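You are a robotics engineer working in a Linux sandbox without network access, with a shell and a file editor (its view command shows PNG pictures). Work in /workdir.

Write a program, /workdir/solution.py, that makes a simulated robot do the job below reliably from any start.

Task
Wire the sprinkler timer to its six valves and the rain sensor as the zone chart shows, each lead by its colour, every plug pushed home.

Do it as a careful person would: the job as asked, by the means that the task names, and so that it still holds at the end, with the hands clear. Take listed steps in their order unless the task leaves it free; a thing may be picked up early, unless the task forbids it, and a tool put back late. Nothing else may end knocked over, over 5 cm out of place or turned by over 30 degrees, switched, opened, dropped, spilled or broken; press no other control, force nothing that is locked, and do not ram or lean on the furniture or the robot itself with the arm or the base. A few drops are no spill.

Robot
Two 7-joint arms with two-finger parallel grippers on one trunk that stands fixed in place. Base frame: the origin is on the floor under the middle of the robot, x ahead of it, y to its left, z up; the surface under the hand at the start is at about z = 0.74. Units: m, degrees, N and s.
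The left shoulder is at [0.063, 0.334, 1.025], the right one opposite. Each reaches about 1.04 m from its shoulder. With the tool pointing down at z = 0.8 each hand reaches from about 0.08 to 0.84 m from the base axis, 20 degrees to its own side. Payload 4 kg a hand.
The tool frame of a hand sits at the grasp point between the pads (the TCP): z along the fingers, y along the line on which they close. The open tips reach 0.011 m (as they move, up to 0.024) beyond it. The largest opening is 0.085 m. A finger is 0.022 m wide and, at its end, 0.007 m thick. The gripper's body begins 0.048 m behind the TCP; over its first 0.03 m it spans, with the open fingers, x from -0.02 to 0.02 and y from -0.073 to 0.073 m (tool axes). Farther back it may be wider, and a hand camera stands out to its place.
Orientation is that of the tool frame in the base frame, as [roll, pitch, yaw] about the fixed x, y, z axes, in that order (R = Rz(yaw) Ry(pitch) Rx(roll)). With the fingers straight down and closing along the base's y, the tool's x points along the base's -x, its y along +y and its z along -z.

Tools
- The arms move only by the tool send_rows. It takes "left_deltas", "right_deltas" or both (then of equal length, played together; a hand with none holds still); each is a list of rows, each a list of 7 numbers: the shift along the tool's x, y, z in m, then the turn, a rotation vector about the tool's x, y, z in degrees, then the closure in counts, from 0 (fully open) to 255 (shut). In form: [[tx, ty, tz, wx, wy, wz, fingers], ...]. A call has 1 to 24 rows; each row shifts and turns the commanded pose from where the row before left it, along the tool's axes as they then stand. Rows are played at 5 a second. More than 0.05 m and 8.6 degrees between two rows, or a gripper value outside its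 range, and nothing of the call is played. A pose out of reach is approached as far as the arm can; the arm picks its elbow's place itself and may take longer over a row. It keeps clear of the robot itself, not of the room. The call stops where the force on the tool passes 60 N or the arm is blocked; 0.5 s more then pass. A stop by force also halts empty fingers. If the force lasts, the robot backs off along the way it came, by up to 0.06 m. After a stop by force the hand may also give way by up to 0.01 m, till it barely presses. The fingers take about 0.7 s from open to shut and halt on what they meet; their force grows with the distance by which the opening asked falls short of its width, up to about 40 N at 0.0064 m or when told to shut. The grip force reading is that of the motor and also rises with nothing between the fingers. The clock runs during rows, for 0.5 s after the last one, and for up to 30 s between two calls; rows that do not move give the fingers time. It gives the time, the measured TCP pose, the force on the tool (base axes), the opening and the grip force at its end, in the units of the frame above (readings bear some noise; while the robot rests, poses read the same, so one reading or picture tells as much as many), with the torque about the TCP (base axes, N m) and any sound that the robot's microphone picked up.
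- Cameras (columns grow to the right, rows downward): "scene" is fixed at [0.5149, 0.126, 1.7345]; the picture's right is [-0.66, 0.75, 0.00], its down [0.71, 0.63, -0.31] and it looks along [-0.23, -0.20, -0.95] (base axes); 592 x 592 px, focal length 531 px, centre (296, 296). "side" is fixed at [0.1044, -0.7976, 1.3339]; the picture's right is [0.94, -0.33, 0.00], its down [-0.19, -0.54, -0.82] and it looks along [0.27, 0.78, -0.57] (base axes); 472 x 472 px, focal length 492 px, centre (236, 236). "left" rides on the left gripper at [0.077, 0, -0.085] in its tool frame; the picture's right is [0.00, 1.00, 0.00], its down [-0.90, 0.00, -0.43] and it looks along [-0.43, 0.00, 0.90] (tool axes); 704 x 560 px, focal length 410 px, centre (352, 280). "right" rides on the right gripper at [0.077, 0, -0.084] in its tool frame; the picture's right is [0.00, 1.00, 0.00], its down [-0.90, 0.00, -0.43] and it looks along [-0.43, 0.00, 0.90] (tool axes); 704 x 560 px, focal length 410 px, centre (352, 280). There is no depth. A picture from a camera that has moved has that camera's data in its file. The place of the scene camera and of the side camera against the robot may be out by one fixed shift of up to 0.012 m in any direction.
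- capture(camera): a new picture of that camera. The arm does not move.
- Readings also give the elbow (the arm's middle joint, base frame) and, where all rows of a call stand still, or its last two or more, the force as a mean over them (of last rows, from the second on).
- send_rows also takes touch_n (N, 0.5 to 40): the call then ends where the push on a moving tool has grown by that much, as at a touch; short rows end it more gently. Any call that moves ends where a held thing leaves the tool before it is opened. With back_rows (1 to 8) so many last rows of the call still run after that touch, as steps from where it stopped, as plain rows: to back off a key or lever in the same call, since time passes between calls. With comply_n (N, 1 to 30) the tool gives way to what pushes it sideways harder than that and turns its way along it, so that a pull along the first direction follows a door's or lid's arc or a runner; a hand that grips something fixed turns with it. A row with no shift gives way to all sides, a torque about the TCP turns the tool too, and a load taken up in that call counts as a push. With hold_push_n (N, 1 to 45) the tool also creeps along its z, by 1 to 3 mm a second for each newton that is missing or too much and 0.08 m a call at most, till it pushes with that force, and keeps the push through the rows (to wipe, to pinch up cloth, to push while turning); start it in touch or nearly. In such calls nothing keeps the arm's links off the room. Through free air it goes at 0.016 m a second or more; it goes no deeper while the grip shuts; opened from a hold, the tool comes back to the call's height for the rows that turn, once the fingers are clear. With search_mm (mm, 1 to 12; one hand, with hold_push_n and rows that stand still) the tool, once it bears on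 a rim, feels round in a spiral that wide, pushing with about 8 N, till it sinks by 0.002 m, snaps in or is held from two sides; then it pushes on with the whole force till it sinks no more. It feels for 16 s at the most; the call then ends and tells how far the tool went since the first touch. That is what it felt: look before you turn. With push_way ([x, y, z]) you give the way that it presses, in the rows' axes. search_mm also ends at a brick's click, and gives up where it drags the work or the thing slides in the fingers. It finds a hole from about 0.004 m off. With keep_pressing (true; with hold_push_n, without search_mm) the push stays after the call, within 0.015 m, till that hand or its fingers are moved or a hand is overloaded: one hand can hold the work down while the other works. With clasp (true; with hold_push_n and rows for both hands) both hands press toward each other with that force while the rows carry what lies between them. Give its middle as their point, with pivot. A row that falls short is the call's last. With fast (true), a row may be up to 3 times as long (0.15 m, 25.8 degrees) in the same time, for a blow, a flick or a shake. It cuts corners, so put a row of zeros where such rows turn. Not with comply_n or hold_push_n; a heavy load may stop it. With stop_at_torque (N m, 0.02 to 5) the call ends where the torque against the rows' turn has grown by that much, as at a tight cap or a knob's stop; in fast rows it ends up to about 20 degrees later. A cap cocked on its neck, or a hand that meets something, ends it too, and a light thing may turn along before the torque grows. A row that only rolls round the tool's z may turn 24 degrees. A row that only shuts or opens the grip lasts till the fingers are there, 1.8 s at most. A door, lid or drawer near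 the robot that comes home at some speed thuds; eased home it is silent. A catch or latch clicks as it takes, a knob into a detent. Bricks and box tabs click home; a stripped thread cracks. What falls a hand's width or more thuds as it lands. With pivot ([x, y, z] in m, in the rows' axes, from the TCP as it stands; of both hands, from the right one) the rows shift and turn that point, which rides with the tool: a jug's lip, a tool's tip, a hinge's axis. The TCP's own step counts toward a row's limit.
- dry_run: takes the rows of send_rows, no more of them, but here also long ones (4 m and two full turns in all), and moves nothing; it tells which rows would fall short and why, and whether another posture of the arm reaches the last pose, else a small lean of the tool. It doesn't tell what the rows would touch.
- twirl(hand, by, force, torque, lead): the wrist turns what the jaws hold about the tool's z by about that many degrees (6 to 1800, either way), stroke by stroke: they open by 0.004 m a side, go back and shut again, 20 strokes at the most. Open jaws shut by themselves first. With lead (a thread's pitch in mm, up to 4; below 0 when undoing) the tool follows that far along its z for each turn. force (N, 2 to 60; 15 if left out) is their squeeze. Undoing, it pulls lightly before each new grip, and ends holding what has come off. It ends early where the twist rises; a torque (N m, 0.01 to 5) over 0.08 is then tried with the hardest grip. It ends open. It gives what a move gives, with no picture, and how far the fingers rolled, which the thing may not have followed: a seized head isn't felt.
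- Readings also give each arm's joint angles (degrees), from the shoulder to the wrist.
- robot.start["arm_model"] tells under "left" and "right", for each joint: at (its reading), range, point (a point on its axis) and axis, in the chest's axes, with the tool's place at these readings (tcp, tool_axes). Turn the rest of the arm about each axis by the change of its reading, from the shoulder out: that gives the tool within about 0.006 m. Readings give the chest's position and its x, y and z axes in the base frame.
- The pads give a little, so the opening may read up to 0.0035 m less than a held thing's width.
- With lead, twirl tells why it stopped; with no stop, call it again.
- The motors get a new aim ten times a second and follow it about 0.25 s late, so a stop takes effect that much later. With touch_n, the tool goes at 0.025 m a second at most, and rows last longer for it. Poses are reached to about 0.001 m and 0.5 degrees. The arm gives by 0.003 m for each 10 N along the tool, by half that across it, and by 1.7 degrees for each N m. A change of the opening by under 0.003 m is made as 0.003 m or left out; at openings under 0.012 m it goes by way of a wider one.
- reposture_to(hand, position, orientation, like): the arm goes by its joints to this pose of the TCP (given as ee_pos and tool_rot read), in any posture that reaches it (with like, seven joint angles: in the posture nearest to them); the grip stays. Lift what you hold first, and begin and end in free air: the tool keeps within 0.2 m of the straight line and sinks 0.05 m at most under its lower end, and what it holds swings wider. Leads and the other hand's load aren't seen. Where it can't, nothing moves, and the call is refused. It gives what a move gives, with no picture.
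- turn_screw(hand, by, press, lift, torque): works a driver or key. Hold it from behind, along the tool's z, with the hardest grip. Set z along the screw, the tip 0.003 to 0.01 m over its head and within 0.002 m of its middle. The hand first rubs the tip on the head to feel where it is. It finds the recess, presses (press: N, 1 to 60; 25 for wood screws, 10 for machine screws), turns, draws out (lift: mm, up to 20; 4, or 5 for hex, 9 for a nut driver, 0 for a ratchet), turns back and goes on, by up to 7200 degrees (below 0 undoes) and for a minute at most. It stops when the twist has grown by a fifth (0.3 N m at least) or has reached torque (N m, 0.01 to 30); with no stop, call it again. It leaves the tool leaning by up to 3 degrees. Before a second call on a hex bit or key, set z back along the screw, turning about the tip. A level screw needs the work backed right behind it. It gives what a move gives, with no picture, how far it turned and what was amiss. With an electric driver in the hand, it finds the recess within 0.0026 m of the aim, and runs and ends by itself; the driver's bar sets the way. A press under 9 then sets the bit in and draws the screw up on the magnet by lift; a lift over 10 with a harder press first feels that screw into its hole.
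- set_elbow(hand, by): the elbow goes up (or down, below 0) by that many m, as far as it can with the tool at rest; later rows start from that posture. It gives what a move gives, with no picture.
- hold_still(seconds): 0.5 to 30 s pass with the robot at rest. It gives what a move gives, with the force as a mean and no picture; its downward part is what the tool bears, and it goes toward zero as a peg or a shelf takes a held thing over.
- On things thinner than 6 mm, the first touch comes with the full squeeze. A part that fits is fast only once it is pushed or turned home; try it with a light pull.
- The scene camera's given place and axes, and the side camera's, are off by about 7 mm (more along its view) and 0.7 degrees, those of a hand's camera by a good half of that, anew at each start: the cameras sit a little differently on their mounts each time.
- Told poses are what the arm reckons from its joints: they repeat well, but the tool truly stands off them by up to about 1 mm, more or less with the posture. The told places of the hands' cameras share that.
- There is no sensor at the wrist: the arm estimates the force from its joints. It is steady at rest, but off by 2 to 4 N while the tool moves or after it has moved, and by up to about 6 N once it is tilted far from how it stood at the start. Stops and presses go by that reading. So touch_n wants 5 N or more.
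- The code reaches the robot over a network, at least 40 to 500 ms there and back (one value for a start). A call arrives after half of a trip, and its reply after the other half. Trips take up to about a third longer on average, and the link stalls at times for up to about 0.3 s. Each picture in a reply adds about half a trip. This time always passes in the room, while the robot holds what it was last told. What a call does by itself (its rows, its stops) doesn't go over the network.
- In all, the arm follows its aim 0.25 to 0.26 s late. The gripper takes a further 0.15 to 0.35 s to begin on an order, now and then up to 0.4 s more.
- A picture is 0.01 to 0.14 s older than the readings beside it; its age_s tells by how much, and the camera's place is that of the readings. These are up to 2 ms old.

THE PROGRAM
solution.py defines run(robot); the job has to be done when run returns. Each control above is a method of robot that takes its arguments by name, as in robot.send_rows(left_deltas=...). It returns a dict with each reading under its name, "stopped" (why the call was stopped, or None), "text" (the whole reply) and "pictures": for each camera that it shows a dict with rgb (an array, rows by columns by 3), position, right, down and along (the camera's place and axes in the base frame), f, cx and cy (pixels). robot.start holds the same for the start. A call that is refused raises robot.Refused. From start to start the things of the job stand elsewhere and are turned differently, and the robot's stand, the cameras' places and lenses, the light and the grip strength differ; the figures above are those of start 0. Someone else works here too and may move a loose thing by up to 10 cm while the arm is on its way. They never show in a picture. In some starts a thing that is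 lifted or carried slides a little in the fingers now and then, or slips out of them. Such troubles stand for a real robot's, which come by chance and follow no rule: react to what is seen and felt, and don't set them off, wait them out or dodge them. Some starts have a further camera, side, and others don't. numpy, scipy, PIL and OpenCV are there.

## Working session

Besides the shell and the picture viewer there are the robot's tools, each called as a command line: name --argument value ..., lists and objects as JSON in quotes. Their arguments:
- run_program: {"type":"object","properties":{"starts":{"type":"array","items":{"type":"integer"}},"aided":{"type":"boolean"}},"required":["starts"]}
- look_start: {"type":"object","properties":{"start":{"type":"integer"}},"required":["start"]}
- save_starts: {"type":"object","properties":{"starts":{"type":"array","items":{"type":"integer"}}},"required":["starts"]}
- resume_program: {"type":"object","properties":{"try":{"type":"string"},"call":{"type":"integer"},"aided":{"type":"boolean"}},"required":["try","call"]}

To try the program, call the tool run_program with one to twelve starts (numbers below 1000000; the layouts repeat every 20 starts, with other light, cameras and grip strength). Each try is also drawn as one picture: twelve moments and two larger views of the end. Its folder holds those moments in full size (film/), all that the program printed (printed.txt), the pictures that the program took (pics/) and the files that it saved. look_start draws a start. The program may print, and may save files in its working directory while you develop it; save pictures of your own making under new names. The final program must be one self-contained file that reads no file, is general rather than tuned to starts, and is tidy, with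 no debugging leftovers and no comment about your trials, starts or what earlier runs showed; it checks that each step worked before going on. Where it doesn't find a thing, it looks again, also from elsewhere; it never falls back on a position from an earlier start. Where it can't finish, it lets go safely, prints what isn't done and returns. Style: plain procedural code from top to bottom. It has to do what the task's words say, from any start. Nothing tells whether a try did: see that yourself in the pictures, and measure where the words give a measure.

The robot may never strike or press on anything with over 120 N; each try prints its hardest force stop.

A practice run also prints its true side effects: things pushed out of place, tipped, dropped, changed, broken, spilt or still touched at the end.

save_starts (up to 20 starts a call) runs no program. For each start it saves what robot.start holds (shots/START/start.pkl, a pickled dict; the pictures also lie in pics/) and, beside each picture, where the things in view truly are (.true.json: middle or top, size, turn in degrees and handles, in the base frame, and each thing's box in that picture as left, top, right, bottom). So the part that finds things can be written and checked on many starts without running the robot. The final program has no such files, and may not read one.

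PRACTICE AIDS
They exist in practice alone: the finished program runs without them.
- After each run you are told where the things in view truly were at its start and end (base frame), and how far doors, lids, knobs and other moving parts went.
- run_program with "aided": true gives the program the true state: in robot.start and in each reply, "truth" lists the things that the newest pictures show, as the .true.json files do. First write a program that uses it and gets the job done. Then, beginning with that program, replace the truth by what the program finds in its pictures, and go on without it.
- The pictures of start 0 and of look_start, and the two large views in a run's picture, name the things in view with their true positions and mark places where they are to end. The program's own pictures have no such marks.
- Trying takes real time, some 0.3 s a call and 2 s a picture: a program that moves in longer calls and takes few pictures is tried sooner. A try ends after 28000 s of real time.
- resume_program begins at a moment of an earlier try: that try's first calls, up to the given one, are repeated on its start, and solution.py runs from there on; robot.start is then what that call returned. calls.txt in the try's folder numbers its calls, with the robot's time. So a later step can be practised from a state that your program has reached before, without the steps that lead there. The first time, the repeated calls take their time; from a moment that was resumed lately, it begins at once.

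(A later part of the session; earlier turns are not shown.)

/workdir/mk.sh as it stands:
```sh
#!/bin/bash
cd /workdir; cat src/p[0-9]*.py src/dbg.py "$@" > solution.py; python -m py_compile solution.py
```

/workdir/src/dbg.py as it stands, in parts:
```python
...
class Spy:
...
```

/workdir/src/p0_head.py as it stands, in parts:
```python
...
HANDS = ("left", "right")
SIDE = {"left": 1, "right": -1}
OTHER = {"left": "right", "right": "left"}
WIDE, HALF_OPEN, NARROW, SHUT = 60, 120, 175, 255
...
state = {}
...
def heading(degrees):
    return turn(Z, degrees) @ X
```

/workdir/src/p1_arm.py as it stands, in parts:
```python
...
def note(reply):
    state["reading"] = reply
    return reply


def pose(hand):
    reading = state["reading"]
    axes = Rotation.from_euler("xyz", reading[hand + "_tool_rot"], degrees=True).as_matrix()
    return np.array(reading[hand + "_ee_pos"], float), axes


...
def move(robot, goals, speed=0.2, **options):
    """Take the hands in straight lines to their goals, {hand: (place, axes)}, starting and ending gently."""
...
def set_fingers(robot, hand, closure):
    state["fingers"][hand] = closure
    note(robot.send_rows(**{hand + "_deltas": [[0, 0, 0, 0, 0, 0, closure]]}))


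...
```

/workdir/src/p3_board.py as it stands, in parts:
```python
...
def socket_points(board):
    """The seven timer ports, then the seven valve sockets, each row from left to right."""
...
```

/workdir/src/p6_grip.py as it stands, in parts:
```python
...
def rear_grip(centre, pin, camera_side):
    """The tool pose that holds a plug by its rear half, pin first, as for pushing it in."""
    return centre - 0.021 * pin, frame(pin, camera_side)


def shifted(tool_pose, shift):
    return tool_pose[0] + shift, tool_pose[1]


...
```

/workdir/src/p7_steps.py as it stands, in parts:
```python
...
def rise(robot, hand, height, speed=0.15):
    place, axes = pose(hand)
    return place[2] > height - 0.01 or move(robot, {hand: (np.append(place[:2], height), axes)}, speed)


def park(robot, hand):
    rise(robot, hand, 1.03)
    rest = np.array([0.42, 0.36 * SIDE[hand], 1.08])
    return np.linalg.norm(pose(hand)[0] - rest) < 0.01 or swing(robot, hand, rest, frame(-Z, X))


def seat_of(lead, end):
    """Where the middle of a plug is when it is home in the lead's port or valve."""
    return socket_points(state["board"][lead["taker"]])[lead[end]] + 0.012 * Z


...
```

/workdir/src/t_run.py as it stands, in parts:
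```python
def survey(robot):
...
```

```bash
cd /workdir; sed -n '/==== LEAD orange/,/==== LEAD blue/p' runs/013_start38/printed.txt | sed -n '/second_handover/,$p' | cut -c1-330; sed -n '/==== LEAD white/,/==== LEAD red/p' runs/013_start22/printed.txt | sed -n '/plug_valve/,$p' | cut -c1-330
```

```text
--  second_handover
  #218 511.4 send l [0.3944, 0.1532, 1.14] [160, 0, 15] F [-1.6, 3.2, 3.1] w 0.0268 q [8, 0, -5, 92, -18, 78, -26] 
  #219 capture left
        T [([0.412, 0.081, 0.802], 0), ([0.316, 0.018, 1.017], 40)] INHAND [('r', [-13.0, -0.0, 9.0])]
FOLLOW 0.6673 [-0.6066  1.4602  0.      0.    ]
  #220 514.3 send l [0.2938, 0.0973, 1.1195] [140, 0, 15] F [-1.4, 0.9, 2.0] w 0.0268 q [10, -16, -2, 120, -41, 63, -12] 
  #221 515.8 send l [0.3016, 0.0675, 1.082] [140, 0, 15] F [0.7, 2.1, 2.7] w 0.0517 q [12, -12, -7, 124, -44, 53, -11] 
  #222 capture left
        T [([0.412, 0.081, 0.802], 0), ([0.316, 0.018, 1.017], 40)] INHAND [('r', [-13.0, -0.0, 9.0])]
  #223 519.1 send l [0.3116, 0.0291, 1.0364] [140, 0, 15] F [-1.1, 3.1, 3.7] w 0.0517 q [15, -5, -12, 128, -51, 39, -7] 
  #224 521.4 send l [0.3122, 0.0322, 1.0351] [140, 0, 15] F [-1.5, 7.8, 3.3] w 0.0136 q [15, -5, -12, 128, -51, 39, -7] 
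   forceA [3.5, -5.1, -1.2] rel [ 0.4666 11.6269 38.5313]
  #225 522.9 send r [0.3202, 0.0018, 1.012] [180, 50, -75] F [3.5, -1.3, -3.9] w 0.0264 q [-16, 21, -43, 118, -49, 49, -65] 
  #226 525.4 send r [0.3418, -0.0777, 1.0833] [-180, 50, -75] F [2.6, 2.3, -1.5] w 0.0264 q [-28, 13, -39, 109, -44, 72, -66] 
  #227 capture right
        T [([0.412, 0.081, 0.802], 0), ([0.317, 0.013, 1.017], 43)] INHAND [('l', [-0.0, 0.0, 25.0])]
  #228 capture left
        T [([0.412, 0.081, 0.802], 0), ([0.317, 0.013, 1.017], 43)] INHAND [('l', [-0.0, 0.0, 25.0])]
--  plug_valve
  #229 528.6 send r [0.3422, -0.2182, 1.0837] [-180, 50, -75] F [3.0, 2.8, -1.4] w 0.0264 q [-45, 15, -32, 106, -35, 88, -53] 
  #230 531.4 send l [0.3122, -0.0417, 1.022] [180, 0, 4] F [-2.1, 2.2, 3.2] w 0.0132 q [42, 22, -19, 85, 7, 74, -66] 
  #231 534.1 send l [0.3129, -0.0411, 0.9033] [180, 0, 4] F [-2.3, 1.6, 1.4] w 0.0132 q [44, 29, -17, 98, 10, 55, -69] 
  #232 capture left
        T [([0.412, 0.081, 0.802], 0), ([0.313, -0.042, 0.877], 3)] INHAND [('l', [0.0, 1.0, 26.0])]
  #233 536.5 send l [0.313, -0.0404, 0.8691] [-180, 0, 4] F [-1.8, 2.0, 2.1] w 0.0132 q [45, 32, -16, 100, 12, 49, -70] 
  #234 541.0 send l [0.3125, -0.0438, 0.8572] [-180, 0, 4] F [-0.8, 2.5, 6.0] w 0.0128 q [46, 33, -15, 101, 12, 48, -71] ['the left tool went since the first touch: [-0.0003, -0.0013, -0.0068]', 'heard: snap', 'stopped in row 3 (left hand): it sank and bears again, or is held from two sides; the commanded pose is now the measure
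SEAT 0 [-0.3181 -2.4799  5.7184] True [3.5, 2.7, -2.3]
  #235 542.5 send l [0.3124, -0.0434, 0.8565] [-180, 0, 4] F [-1.0, 4.0, 4.5] w 0.0264 q [46, 33, -15, 101, 12, 48, -71] 
  #236 544.8 send l [0.3136, -0.0438, 0.8961] [-180, 0, 4] F [-1.4, 3.6, 2.9] w 0.0268 q [45, 30, -16, 98, 11, 54, -69] 
  #237 547.0 send l [0.3124, -0.0416, 0.9997] [-180, 0, 4] F [-2.4, 2.1, 0.7] w 0.0268 q [44, 23, -17, 88, 7, 70, -66] 
  #238 548.8 send l [0.4001, 0.0074, 1.0294] [180, 0, 4] F [-1.2, 2.0, 2.4] w 0.0268 q [33, 24, -15, 80, 6, 77, -53] 
  #239 capture left
        T [([0.412, 0.081, 0.802], 0), ([0.312, -0.044, 0.833], 2)] INHAND []
==== LEAD blue
--  plug_valve
  #379 868.9 send l [0.3633, 0.0489, 1.0829] [180, 50, 75] F [1.3, -3.6, 1.0] w 0.0264 q [-11, 14, -23, 106, -47, 72, -67] 
  #380 871.6 send r [0.3246, -0.2716, 1.0198] [-180, 0, -4] F [0.7, -0.6, 0.1] w 0.0127 q [6, -3, -6, 114, 0, 68, -15] 
  #381 874.3 send r [0.3239, -0.2728, 0.9023] [-180, 0, -4] F [0.3, 0.4, 1.5] w 0.0127 q [6, 8, -6, 129, 1, 43, -17] 
  #382 capture right
        T [([0.433, -0.251, 0.802], 1), ([0.322, -0.272, 0.878], 1)] INHAND [('r', [-2.0, -1.0, 24.0])]
  #383 876.8 send r [0.3245, -0.2725, 0.8688] [180, 0, -4] F [0.6, -0.5, 0.7] w 0.0127 q [7, 12, -6, 132, 2, 35, -19] 
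  #384 894.7 send r [0.3248, -0.2711, 0.8589] [-180, -1, -4] F [8.1, 1.6, 8.9] w 0.0127 q [8, 13, -6, 134, 3, 31, -19] ['the right tool went since the first touch: [-0.0008, -0.0003, -0.0028]']
SEAT 0 [0.1989 1.1375 8.3621] False [1.1, -3.3, 2.2]
  #385 897.2 send r [0.3252, -0.2703, 0.8558] [-180, -1, -4] F [3.3, 3.2, 44.2] w 0.0133 q [8, 14, -5, 134, 3, 30, -20] 
PUSH 0 [0.5989 1.9375 5.2621] False
  #386 capture right
        T [([0.433, -0.251, 0.802], 1), ([0.323, -0.27, 0.832], 1)] INHAND [('r', [-3.0, -0.0, 24.0])]
  #387 900.1 send r [0.3183, -0.2729, 0.8784] [180, 0, -4] F [-0.6, -0.4, -1.4] w 0.0127 q [8, 10, -6, 133, 2, 37, -19] 
  #388 901.6 send r [0.325, -0.2725, 0.902] [-180, 0, -4] F [-0.5, -0.6, -1.1] w 0.0127 q [7, 8, -6, 129, 1, 43, -17] 
  #389 capture right
        T [([0.431, -0.252, 0.802], 1), ([0.323, -0.272, 0.878], 2)] INHAND [('r', [-2.0, -0.0, 24.0])]
  #390 904.2 send r [0.3244, -0.2722, 0.8689] [-180, 0, -4] F [0.2, -0.1, -0.6] w 0.0127 q [7, 13, -5, 132, 2, 35, -18] 
  #391 908.9 send r [0.3249, -0.2709, 0.8561] [-180, 1, -4] F [0.6, -0.2, 3.8] w 0.0127 q [7, 15, -6, 132, 1, 34, -17] ['the right tool went since the first touch: [0.0007, 0.0, -0.005]', 'heard: snap', 'stopped in row 3 (right hand): it sank and bears again, or is held from two sides; the commanded pose is now the measured one'
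SEAT 1 [0.2989 1.3375 5.5621] True [2.7, -3.8, 0.0]
  #392 910.8 send r [0.3248, -0.2709, 0.8561] [-180, 1, -4] F [1.3, -0.1, -0.8] w 0.0267 q [7, 15, -6, 132, 1, 34, -17] 
  #393 913.1 send r [0.3247, -0.271, 0.8947] [-180, 1, -4] F [0.0, 1.4, -0.8] w 0.0267 q [6, 10, -6, 129, 0, 42, -16] 
  #394 915.4 send r [0.3247, -0.2723, 0.9994] [180, 0, -4] F [-0.9, 0.3, -0.9] w 0.0267 q [6, -2, -6, 117, 0, 64, -16] 
  #395 917.9 send r [0.4221, -0.139, 1.0289] [180, 0, -4] F [0.3, 1.0, -0.9] w 0.0267 q [18, 16, -12, 92, 4, 73, -35] 
  #396 capture right
        T [([0.431, -0.252, 0.802], 1), ([0.322, -0.271, 0.832], 4)] INHAND []
==== LEAD red
```

```bash
cd /workdir; for s in 39 36 22 38; do echo "## $s"; grep "====\|INHAND\|^-- " runs/013_start$s/printed.txt | sed 's/.*INHAND//; s/\.0//g; s/[(),'"'"']//g; s/\[\]//; s/^-- .*/|/' | tr '\n' ' ' | sed 's/==== LEAD/\n/g' | sed 's/  */ /g; s/\]\]/]/g; s/\[\([lr]\) /\1/g'; echo; done
```

```text
## 39

 purple | | | | | | 
 green | r[16 -1 17] | r[16 1 17] r[16 0 18] l[-0 -0 20] l[-0 -0 20] | l[-0 -1 19] l[-0 -1 20] l[-0 -1 19] l[-0 -1 19] r [-11 -1 7] | l[1 -0 20] r [-11 -0 7] l[-0 -1 19] r [-11 0 7] | r[-11 0 7] r[-11 0 7] l[0 -1 23] l[0 -1 23] | l[1 -1 25] 
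 orange | r[16 -0 18] | r[16 -0 18] r[16 -0 18] l[-1 -1 19] l[-1 -1 19] | l[-1 -1 20] l[-2 -0 20] l[-2 -0 20] r[-13 -0 -0] l [-1 -0 20] | r[-13 0 0] l [-2 -1 20] r[-14 0 0] l [-1 -0 20] | r[-14 0 0] r[-13 0 -0] l[-0 -0 21] l[-0 -0 21] | l[-0 -0 22] 
 blue | | | | | | 
 white | l[17 0 17] | l[17 0 17] l[16 -0 17] r[-0 -1 19] r[-0 -1 19] | r[-1 -0 19] r[-1 -0 19] r[-1 -0 19] r[-1 -0 19] l [-12 0 9] | r[-1 1 19] l [-12 0 10] r[-1 1 19] l [-11 0 10] | l[-11 0 10] l[-11 0 10] r[1 0 25] r[1 0 25] | r[0 0 24] 
 red | l[15 -0 18] | l[16 0 18] l[16 0 18] r[-1 -0 20] r[-1 -0 20] | r[-1 0 20] r[-1 -0 20] r[-1 -0 20] r[-1 -0 20] l [-15 -0 7] | r[-1 0 19] l [-16 0 7] r[-1 -0 20] l [-15 1 7] | l[-16 0 8] l[-15 -0 7] r[0 0 19] r[0 0 19] | r[1 0 19] 
 yellow | l[15 -1 18] | l[14 -0 18] l[14 -1 18] r[-0 -0 22] r[-0 -0 22] | r[0 -1 22] r[0 0 22] r[0 0 22] r[0 0 22] l [-15 0 7] | r[-0 0 22] l [-14 1 7] r[-1 -0 22] l [-14 0 7] | l[-14 0 7] l[-14 0 7] r[1 0 21] r[1 0 21] | r[1 -0 21] 
## 36

 purple | | | | | | 
 green | r[14 1 21] | r[14 -1 21] r[14 -1 21] l[-2 1 21] l[-2 1 21] | l[-3 -0 21] l[-3 1 21] l[-3 0 21] l[-3 0 21] r [-13 0 5] | l[-3 -0 22] r [-13 1 6] l[-3 0 22] r [-13 0 6] | r[-13 1 6] r[-13 1 6] l[-2 0 23] l[-2 0 23] | l[-2 -0 23] 
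 orange | r[14 0 19] | r[15 -1 19] r[15 -1 19] l[-2 0 20] l[-2 0 20] | l[-2 -0 20] l[-3 -0 20] l[-3 -0 20] l[-3 -0 20] r [-13 0 7] | l[-2 -0 21] r [-13 0 7] l[-3 0 21] r [-13 0 8] | r[-13 1 8] r[-13 1 8] l[-1 0 26] l[-1 0 26] | l[-1 1 26] 
 blue | | | | | | 
 white | l[15 -0 18] | l[16 1 19] l[16 1 19] r[1 0 20] r[1 0 20] | r[0 -1 21] r[0 -1 21] r[0 0 20] r[0 0 20] l [-11 -1 6] | r[1 0 21] l [-11 -1 6] r[0 -0 20] l [-11 -1 7] | l[-11 -1 6] l[-11 -1 7] r[1 -0 26] r[1 -0 26] | r[0 0 26] 
 red | l[14 -0 20] | l[15 1 20] l[15 0 20] r[0 -0 21] r[0 -0 21] | r[1 -0 22] r[1 -0 22] r[1 -0 22] r[1 -0 22] l [-16 -1 7] | r[0 0 22] l [-16 0 7] r[0 0 22] l [-16 0 7] | l[-16 -0 7] l[-16 -0 8] r[-1 0 21] r[-1 0 21] | r[-1 -0 21] 
 yellow | l[15 -1 19] | l[16 -0 19] l[15 -0 19] r[1 -1 20] r[1 -1 20] | r[1 -0 20] r[1 -0 20] r[1 -0 20] l[-16 -0 4] r [1 -0 20] | l[-16 -0 4] r [1 -0 20] l[-16 -0 4] r [1 -0 21] | l[-16 -0 4] l[-16 -0 4] r[0 0 21] r[0 0 21] | r[-0 0 21] 
## 22

 purple | | | | | | 
 green | r[13 -1 19] | r[14 -0 19] r[14 -0 19] l[-0 0 23] l[-0 0 23] | l[-0 -0 23] l[-1 0 23] l[-0 -0 24] l[-0 -0 24] r [-14 0 9] | l[-0 1 23] r [-14 0 8] l[0 0 24] r [-14 0 8] | r[-15 0 8] r[-14 0 8] l[-1 -0 22] l[-1 -0 22] | l[-1 -0 22] 
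 orange | r[13 1 19] | r[13 0 19] r[13 0 19] l[-1 -0 24] l[-0 -0 23] | l[-1 0 24] l[-0 -0 23] l[-0 0 23] r[-15 -1 4] l [-0 0 23] | r[-15 -1 3] l [-0 0 23] r[-15 -0 4] l [0 0 23] | r[-15 -0 4] r[-15 -0 4] l[1 0 22] l[1 0 22] | l[1 0 22] l[1 -1 22] l[0 -0 23] 
 blue | | | | | | 
 white | l[16 -1 19] | l[17 1 19] l[17 1 19] r[-1 -0 18] r[-1 -0 18] | r[-1 -0 19] r[-1 -1 18] r[-0 -1 18] r[-0 -1 18] l [-11 1 6] | r[-1 -1 19] l [-11 -0 7] r[1 -1 19] l [-12 -0 6] | l[-11 -0 6] l[-12 -0 6] r[-3 0 25] r[-3 0 25] | r[-2 -1 24] r[-3 -0 24] r[-2 -0 24] 
 red | l[16 0 18] | l[17 0 18] l[17 0 18] r[-2 0 19] r[-2 0 19] | r[-1 -0 19] r[-1 0 19] r[-2 0 19] r[-2 0 19] l [-15 -1 8] | r[-1 -1 19] l [-16 -1 8] r[-1 -1 18] l [-15 -0 8] | l[-15 -0 8] l[-15 -0 8] r[-2 -0 24] r[-2 -0 24] | r[-3 -1 24] 
 yellow | l[16 -0 19] | l[15 0 18] l[14 -0 18] r[-2 -0 20] r[-2 -0 20] | r[-1 -0 21] r[-2 -0 21] r[-2 -1 21] r[-2 -1 21] l [-15 0 8] | r[-2 -1 21] l [-14 0 8] r[-1 -0 21] l [-15 0 8] | l[-15 0 8] l[-15 0 8] r[-2 -1 24] r[-2 -1 24] | r[-2 -0 24] 
## 38

 purple | | | | | | 
 green | r[15 -0 19] | r[14 -1 19] r[14 -1 19] l[-1 -1 23] l[-1 -1 23] | l[-0 -0 22] l[-1 0 22] l[-1 0 22] l[-1 0 22] r [-13 -0 9] | l[-1 0 22] r [-13 0 8] l[0 1 22] r [-13 -1 8] | r[-13 -1 8] r[-13 -1 8] l[1 1 23] l[1 1 23] | l[0 1 23] 
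 orange | r[15 -0 22] | r[15 -0 22] r[15 -0 21] l[-0 -0 22] l[-0 -0 22] | l[-1 -0 22] l[-1 -0 22] l[-0 -0 22] l[-0 -0 22] r [-13 0 9] | l[0 1 21] r [-13 -0 9] l[1 0 21] r [-13 -0 9] | r[-13 -0 9] r[-13 -0 9] l[-0 0 25] l[-0 0 25] | l[0 1 26] 
 blue | | | | | | 
 white | l[14 1 19] | l[14 -0 19] l[14 -0 19] r[0 -0 20] r[0 -0 20] | r[0 0 20] r[-0 -0 21] r[0 -0 21] r[0 -0 21] l [-9 1 8] | r[1 -0 20] l [-10 1 8] r[0 0 20] l [-10 1 7] | l[-10 1 7] l[-10 1 7] r[-1 0 26] r[-1 0 26] | r[-1 0 25] 
 red | l[16 0 19] | l[15 1 18] l[14 0 18] r[-2 -0 21] r[-1 -0 20] | r[-2 -0 20] r[-2 0 20] r[-3 0 20] r[-2 0 20] l [-15 1 5] | r[-2 -0 19] l [-16 1 6] r[-2 0 20] l [-16 1 6] | l[-16 1 6] l[-16 1 6] r[-1 -0 20] r[-1 -0 20] | r[-1 -0 21] 
 yellow | l[14 -0 20] | l[14 1 20] l[13 0 19] r[-1 0 21] r[-1 0 21] | r[-1 -0 20] r[-1 0 20] r[-1 -0 20] l[-15 1 7] r [-1 0 20] | l[-15 1 7] r [-1 0 20] l[-17 1 8] r [-0 0 20] | l[-17 2 8] l[-17 2 8] r[-2 -0 20] r[-2 -0 20] | r[-1 0 19] 
```

```bash
cd /workdir; sed -n '232,238p' runs/013_start38/calls.txt | cut -c1-200; grep -n "^BOARD\|^True\|^\[1, 4" runs/013_start38/printed.txt; cat > src/t_x.py <<'E'

def run(robot):
    robot=Spy(robot)
    state.update(start=robot.start, reading=robot.start, mount={h:np.zeros(6) for h in HANDS},fingers={'left':SHUT,'right':NARROW},colour='orange')
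    still=[0,0,0,0,0,0,SHUT]
    def T():
        r=robot.capture(camera='left')
        print([t for t in r['truth'] if t['name']=='orange plug'])
    T()
    for n in (20,30,45,45):
        note(robot.send_rows(left_deltas=[still]*5,hold_push_n=n)); T()
    set_fingers(robot,'left',NARROW); T()
    move(robot,{'left':shifted(pose('left'),0.04*Z)},0.06); T()
    # pull test
    move(robot,{'left':rear_grip(np.array([0.3125,-0.0435,0.830]),-Z,heading(4))},0.04); T()
    set_fingers(robot,'left',SHUT)
    for k in range(10):
        note(robot.send_rows(left_deltas=[[0,0,-0.001,0,0,0,SHUT]]*2)); T()
E
./mk.sh src/t_x.py
```

```text
232 534.4 s capture
233 536.5 s send_rows
234 541.0 s send_rows
235 542.5 s send_rows
236 544.8 s send_rows
237 547.0 s send_rows
238 548.8 s send_rows
4:BOARD [0.3606 0.0022 0.74   4.    ]
21:True {'left': array([0.3636, 0.006 , 0.7405, 4.1234]), 'right': array([0.3646, 0.0054, 0.7405, 4.1234])} {'left': array([ 0.0025,  0.0029, -0.0045, -0.0012,  0.0039, -0.0043]), 'right': array([ 0.0021,  0.0045,  0.0025, -0.0018, -0.0039,  0.0063])}
22:[1, 4, 0, 5, 2, 3, 6]
```

resume_program --try "runs/013_start38" --call 234 --aided true

```text
start 38: the program ran to its end; ended at 579 s after 36 calls; force stops 0; side effects: sz orange lead b is still touched; sz orange lead is still touched; picture: runs/014_start38/film.png
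truly, at the start (base frame, m): orange lead middle [0.292, -0.325, 0.752]; orange plug middle [0.275, -0.224, 0.755], turned -162.0 degrees; orange plug middle [0.311, -0.224, 0.755], turned -55.0 degrees; yellow lead middle [0.257, 0.342, 0.752]; yellow plug middle [0.238, 0.242, 0.755], turned -107.0 degrees; yellow plug middle [0.274, 0.242, 0.755], turned -67.0 degrees; red lead middle [0.326, 0.342, 0.752]; red plug middle [0.306, 0.241, 0.755], turned -50.0 degrees; red plug middle [0.342, 0.241, 0.755], turned -83.0 degrees; white lead middle [0.393, 0.341, 0.752]; white plug middle [0.374, 0.241, 0.755], turned -73.0 degrees; white plug middle [0.41, 0.24, 0.755], turned -31.0 degrees; green lead middle [0.36, -0.325, 0.752]; green plug middle [0.343, -0.224, 0.755], turned -77.0 degrees; green plug middle [0.379, -0.225, 0.755], turned 2.0 degrees; blue lead middle [0.462, 0.34, 0.752]
truly, at the end (base frame, m): orange lead middle [0.33, 0.035, 0.862]; orange plug middle [0.411, 0.081, 0.802], turned 105.0 degrees; orange plug middle [0.311, -0.044, 0.852], turned 94.0 degrees; yellow lead middle [0.257, 0.342, 0.752]; yellow plug middle [0.238, 0.242, 0.755], turned -107.0 degrees; yellow plug middle [0.274, 0.242, 0.755], turned -67.0 degrees; red lead middle [0.326, 0.342, 0.752]; red plug middle [0.306, 0.241, 0.755], turned -50.0 degrees; red plug middle [0.342, 0.241, 0.755], turned -83.0 degrees; white lead middle [0.393, 0.341, 0.752]; white plug middle [0.374, 0.241, 0.755], turned -73.0 degrees; white plug middle [0.41, 0.24, 0.755], turned -31.0 degrees; green lead middle [0.35, 0.152, 0.892]; green plug middle [0.409, 0.117, 0.802], turned 103.0 degrees; green plug middle [0.302, 0.093, 0.83], turned 94.0 degrees; blue lead middle [0.462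, 0.34, 0.752]
, 0.803], 2), ([0.312, -0.043, 0.838], 4)] INHAND [('l', [-1.0, 1.0, 18.0])]
[{'name': 'orange plug', 'centre': [0.413, 0.081, 0.803], 'size': [0.013, 0.013, 0.044], 'yaw': 105.0, 'tilt': 2, 'foot_top_z': [0.781, 0.825]}, {'name': 'orange plug', 'centre': [0.312, -0.043, 0.838], 'size': [0.013, 0.013, 0.044], 'yaw': 94.0, 'tilt': 4, 'foot_top_z': [0.816, 0.86]}]
  #29 573.2 send l [0.3132, -0.0417, 0.8579] [-180, 0, 4] F [0.7, 3.6, -16.2] w 0.0128 q [45, 33, -15, 101, 11, 48, -69] 
  #30 capture left
        T [([0.413, 0.081, 0.804], 2), ([0.312, -0.042, 0.84], 4)] INHAND [('l', [-1.0, 0.0, 18.0])]
[{'name': 'orange plug', 'centre': [0.413, 0.081, 0.804], 'size': [0.013, 0.013, 0.044], 'yaw': 105.0, 'tilt': 2, 'foot_top_z': [0.782, 0.826]}, {'name': 'orange plug', 'centre': [0.312, -0.042, 0.84], 'size': [0.013, 0.013, 0.044], 'yaw': 94.0, 'tilt': 4, 'foot_top_z': [0.818, 0.862]}]
  #31 575.1 send l [0.3133, -0.0414, 0.8591] [-180, 0, 4] F [1.3, 4.1, -16.7] w 0.0128 q [45, 33, -15, 101, 10, 48, -69] 
  #32 capture left
        T [([0.414, 0.081, 0.804], 3), ([0.312, -0.042, 0.841], 4)] INHAND [('l', [-1.0, 1.0, 18.0])]
[{'name': 'orange plug', 'centre': [0.414, 0.081, 0.804], 'size': [0.013, 0.013, 0.044], 'yaw': 105.0, 'tilt': 3, 'foot_top_z': [0.782, 0.826]}, {'name': 'orange plug', 'centre': [0.312, -0.042, 0.841], 'size': [0.013, 0.013, 0.044], 'yaw': 94.0, 'tilt': 4, 'foot_top_z': [0.819, 0.863]}]
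  #33 576.8 send l [0.3126, -0.0436, 0.8689] [180, 0, 4] F [-1.0, 2.5, 1.4] w 0.0128 q [45, 32, -15, 100, 10, 49, -69] ['heard: pop']
  #34 capture left
        T [([0.411, 0.081, 0.802], 0), ([0.311, -0.044, 0.851], 4)] INHAND [('l', [-2.0, 0.0, 18.0])]
[{'name': 'orange plug', 'centre': [0.411, 0.081, 0.802], 'size': [0.013, 0.013, 0.044], 'yaw': 105.0, 'tilt': 0, 'foot_top_z': [0.781, 0.824]}, {'name': 'orange plug', 'centre': [0.311, -0.044, 0.851], 'size': [0.013, 0.013, 0.044], 'yaw': 94.0, 'tilt': 4, 'foot_top_z': [0.829, 0.873]}]
  #35 578.5 send l [0.3122, -0.0438, 0.8708] [180, 0, 4] F [-0.8, 2.9, 1.6] w 0.0128 q [45, 32, -15, 100, 10, 50, -69] 
  #36 capture left
        T [([0.411, 0.081, 0.802], 0), ([0.311, -0.044, 0.853], 4)] INHAND [('l', [-1.0, 0.0, 18.0])]
[{'name': 'orange plug', 'centre': [0.411, 0.081, 0.802], 'size': [0.013, 0.013, 0.044], 'yaw': 105.0, 'tilt': 0, 'foot_top_z': [0.781, 0.824]}, {'name': 'orange plug', 'centre': [0.311, -0.044, 0.853], 'size': [0.013, 0.013, 0.044], 'yaw': 94.0, 'tilt': 4, 'foot_top_z': [0.83, 0.875]}]
```

```bash
cd /workdir; grep -v "^\[{\|capture" runs/014_start38/printed.txt | sed 's/q \[[^]]*\]//' | cut -c1-170 | head -32
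```

```text
        T [([0.412, 0.081, 0.802], 0), ([0.313, -0.044, 0.832], 1)] INHAND [('l', [0.0, 0.0, 25.0])]
  #2 543.4 send l [0.3127, -0.0438, 0.857] [-180, 0, 4] F [-2.9, 5.7, 20.1] w 0.0128  
        T [([0.412, 0.081, 0.802], 0), ([0.313, -0.044, 0.832], 1)] INHAND [('l', [0.0, 0.0, 25.0])]
  #4 545.8 send l [0.3127, -0.044, 0.8569] [-180, -1, 4] F [-4.2, 7.8, 29.8] w 0.0128  
        T [([0.412, 0.081, 0.802], 0), ([0.313, -0.044, 0.831], 1)] INHAND [('l', [0.0, 0.0, 26.0])]
  #6 548.1 send l [0.3127, -0.044, 0.8555] [-180, -1, 4] F [-8.3, 12.9, 44.6] w 0.0132  
        T [([0.412, 0.081, 0.802], 0), ([0.313, -0.044, 0.83], 1)] INHAND [('l', [-0.0, 0.0, 26.0])]
  #8 550.9 send l [0.3123, -0.0441, 0.8541] [-180, -1, 4] F [-9.7, 11.7, 44.8] w 0.0128  
        T [([0.412, 0.081, 0.802], 0), ([0.312, -0.044, 0.832], 3)] INHAND [('l', [-1.0, 0.0, 22.0])]
  #10 554.0 send l [0.312, -0.0435, 0.8552] [-180, -1, 4] F [-0.5, 1.6, 1.3] w 0.0264  
        T [([0.412, 0.081, 0.802], 0), ([0.312, -0.044, 0.833], 3)] INHAND []
  #12 556.8 send l [0.3136, -0.0437, 0.8736] [-180, -1, 4] F [-3.1, 1.9, 1.6] w 0.0268  
        T [([0.412, 0.081, 0.802], 0), ([0.312, -0.044, 0.833], 3)] INHAND []
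  #14 559.1 send l [0.3122, -0.0442, 0.8517] [180, 0, 4] F [-2.0, 3.1, 3.3] w 0.0268  
        T [([0.412, 0.081, 0.802], 0), ([0.312, -0.044, 0.833], 3)] INHAND []
  #16 561.3 send l [0.3124, -0.0436, 0.851] [-180, 0, 4] F [0.6, 3.9, 3.0] w 0.0128  
  #17 562.6 send l [0.3124, -0.0435, 0.8511] [-180, 0, 4] F [-0.1, 2.1, -1.3] w 0.0128  
        T [([0.412, 0.081, 0.802], 0), ([0.311, -0.044, 0.833], 4)] INHAND [('l', [-1.0, 0.0, 18.0])]
  #19 564.4 send l [0.3124, -0.0435, 0.8511] [-180, 0, 4] F [0.0, 1.5, -7.5] w 0.0128  
        T [([0.412, 0.081, 0.802], 0), ([0.311, -0.044, 0.833], 4)] INHAND [('l', [-1.0, 0.0, 18.0])]
  #21 566.1 send l [0.3124, -0.0435, 0.8514] [-180, 0, 4] F [0.4, 1.5, -13.7] w 0.0128  
        T [([0.412, 0.081, 0.802], 0), ([0.311, -0.044, 0.833], 4)] INHAND [('l', [-1.0, 0.0, 18.0])]
  #23 567.9 send l [0.3127, -0.0434, 0.853] [-180, 0, 4] F [0.5, 3.2, -15.7] w 0.0128  
        T [([0.412, 0.081, 0.803], 0), ([0.312, -0.044, 0.835], 4)] INHAND [('l', [-1.0, 1.0, 18.0])]
  #25 569.7 send l [0.3132, -0.0429, 0.8548] [-180, 0, 4] F [0.3, 4.3, -15.5] w 0.0128  
        T [([0.413, 0.081, 0.803], 1), ([0.312, -0.043, 0.837], 4)] INHAND [('l', [-1.0, 0.0, 18.0])]
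  #27 571.5 send l [0.3132, -0.0421, 0.8563] [-180, 0, 4] F [-0.7, 4.0, -14.8] w 0.0128  
        T [([0.413, 0.081, 0.803], 2), ([0.312, -0.043, 0.838], 4)] INHAND [('l', [-1.0, 1.0, 18.0])]
  #29 573.2 send l [0.3132, -0.0417, 0.8579] [-180, 0, 4] F [0.7, 3.6, -16.2] w 0.0128  
        T [([0.413, 0.081, 0.804], 2), ([0.312, -0.042, 0.84], 4)] INHAND [('l', [-1.0, 0.0, 18.0])]
  #31 575.1 send l [0.3133, -0.0414, 0.8591] [-180, 0, 4] F [1.3, 4.1, -16.7] w 0.0128  
        T [([0.414, 0.081, 0.804], 3), ([0.312, -0.042, 0.841], 4)] INHAND [('l', [-1.0, 1.0, 18.0])]
```

```bash
cd /workdir; cat > src/t_x.py <<'E'

def run(robot):
    state.update(start=robot.start, reading=robot.start, mount={h:np.zeros(6) for h in HANDS},fingers={'left':SHUT,'right':NARROW},colour='orange')
    b=np.array([0.3636, 0.006 , 0.7405, 4.1234]); seat=socket_points(b)[11]+0.012*Z
    home=rear_grip(seat,-Z,heading(b[3])); print(home[0])
    def T():
        r=robot.capture(camera='left')
        return [(t['centre'],t['tilt']) for t in r['truth'] if t['name']=='orange plug'][-1]
    for dx,dy in ((0,0),(0,-1),(0,-2),(0,-3),(0,1),(-1,-1),(1,-1),(-2,-1),(2,-1),(0,-1.01)):
        move(robot,{'left':shifted(home,np.array([dx,dy,22])/1000)},0.04)
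        move(robot,{'left':shifted(home,np.array([dx,dy,19])/1000)},0.04)
        F0=np.array(state['reading']['left_contact_force']); out=[]
        for k in range(12):
            r=note(robot.send_rows(left_deltas=[[0,0,0.0015,0,0,0,SHUT]]))
            F=r['left_contact_force']-F0; p=(pose('left')[0]-home[0])*1000
            out.append(f'{p[2]:.1f}:{F[2]:.0f}')
            if 'snap' in r['text']: out.append('SNAP'); break
            if F[2]>7 and dy!=-1.01: break
        print(dx,dy,' '.join(out),'| p',p.round(1),'F',F.round(1),T())
        if 'snap' in r['text']: break
    print((' '*100+'\n')*40)
E
./mk.sh src/t_x.py
```

```text
(no output)
```

resume_program --try "runs/013_start38" --call 233 --aided true

```text
start 38: the program ran to its end; ended at 649 s after 107 calls; force stops 0; side effects: sz orange lead b is still touched; sz orange lead is still touched; picture: runs/015_start38/film.png
truly, at the start (base frame, m): orange lead middle [0.292, -0.325, 0.752]; orange plug middle [0.275, -0.224, 0.755], turned -162.0 degrees; orange plug middle [0.311, -0.224, 0.755], turned -55.0 degrees; yellow lead middle [0.257, 0.342, 0.752]; yellow plug middle [0.238, 0.242, 0.755], turned -107.0 degrees; yellow plug middle [0.274, 0.242, 0.755], turned -67.0 degrees; red lead middle [0.326, 0.342, 0.752]; red plug middle [0.306, 0.241, 0.755], turned -50.0 degrees; red plug middle [0.342, 0.241, 0.755], turned -83.0 degrees; white lead middle [0.393, 0.341, 0.752]; white plug middle [0.374, 0.241, 0.755], turned -73.0 degrees; white plug middle [0.41, 0.24, 0.755], turned -31.0 degrees; green lead middle [0.36, -0.325, 0.752]; green plug middle [0.343, -0.224, 0.755], turned -77.0 degrees; green plug middle [0.379, -0.225, 0.755], turned 2.0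 degrees; blue lead middle [0.462, 0.34, 0.752]
truly, at the end (base frame, m): orange lead middle [0.331, 0.034, 0.857]; orange plug middle [0.412, 0.081, 0.802], turned 106.0 degrees; orange plug middle [0.312, -0.044, 0.835], turned 94.0 degrees; yellow lead middle [0.257, 0.342, 0.752]; yellow plug middle [0.238, 0.242, 0.755], turned -107.0 degrees; yellow plug middle [0.274, 0.242, 0.755], turned -67.0 degrees; red lead middle [0.326, 0.342, 0.752]; red plug middle [0.306, 0.241, 0.755], turned -50.0 degrees; red plug middle [0.342, 0.241, 0.755], turned -83.0 degrees; white lead middle [0.393, 0.341, 0.752]; white plug middle [0.374, 0.241, 0.755], turned -73.0 degrees; white plug middle [0.41, 0.24, 0.755], turned -31.0 degrees; green lead middle [0.35, 0.151, 0.892]; green plug middle [0.41, 0.117, 0.802], turned 104.0 degrees; green plug middle [0.303, 0.091, 0.83], turned 96.0 degrees; blue lead middle [0.462, 0.34, 0.752]
```

```bash
cd /workdir; grep -v "^ *$" runs/015_start38/printed.txt | cut -c1-250
```

```text
[ 0.313  -0.0428  0.8515]
0 0 17.2:1 16.2:1 14.1:2 13.8:2 13.0:5 12.4:6 11.6:8 | p [ 0.3  0.1 11.6] F [1.  1.8 8. ] ([0.313, -0.043, 0.837], 2)
0 -1 17.8:-1 15.6:-0 14.0:0 13.6:2 13.0:4 12.2:4 11.5:8 | p [ 0.  -0.4 11.5] F [-0.3  2.   7.6] ([0.313, -0.043, 0.837], 1)
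0 -2 17.3:0 15.0:-0 14.2:-0 13.3:3 12.8:4 12.1:6 11.7:8 | p [-0.1 -0.8 11.7] F [0.3 2.9 8.5] ([0.313, -0.044, 0.837], 1)
0 -3 18.0:-0 15.9:0 14.7:0 13.4:2 13.2:4 12.2:6 11.8:8 | p [-0.1 -1.4 11.8] F [-2.1  1.9  7.8] ([0.313, -0.044, 0.838], 2)
0 1 17.7:0 15.5:1 13.8:1 13.6:2 13.1:4 12.2:6 11.9:7 11.4:10 | p [-0.1 -0.3 11.4] F [-0.1 -1.9  9.5] ([0.313, -0.043, 0.837], 1)
-1 -1 18.2:-0 15.9:0 14.7:-0 13.6:1 13.0:3 12.7:4 11.9:6 11.5:8 | p [-0.4 -1.1 11.5] F [0.2 4.  7.8] ([0.313, -0.044, 0.837], 1)
1 -1 17.8:1 15.9:1 15.1:-0 13.6:1 12.6:4 12.3:4 11.7:6 11.2:8 | p [ 0.5 -0.7 11.2] F [-4.8  1.   7.6] ([0.313, -0.044, 0.837], 1)
-2 -1 16.6:1 16.0:2 14.0:1 13.1:2 12.7:5 12.0:7 11.5:10 | p [-1.  -1.1 11.5] F [0.3 1.6 9.7] ([0.312, -0.044, 0.837], 2)
2 -1 17.7:2 15.6:2 14.7:1 13.6:4 13.6:6 13.6:10 | p [ 1.7 -1.3 13.6] F [-1.  -0.3 10.2] ([0.315, -0.044, 0.839], 2)
0 -1.01 17.9:1 15.9:1 15.1:0 13.7:1 12.9:3 12.2:6 12.0:7 11.2:8 10.5:11 10.1:12 9.9:15 9.5:17 | p [-0.6 -0.6  9.5] F [-5.1  3.5 16.7] ([0.312, -0.044, 0.835], 1)
```

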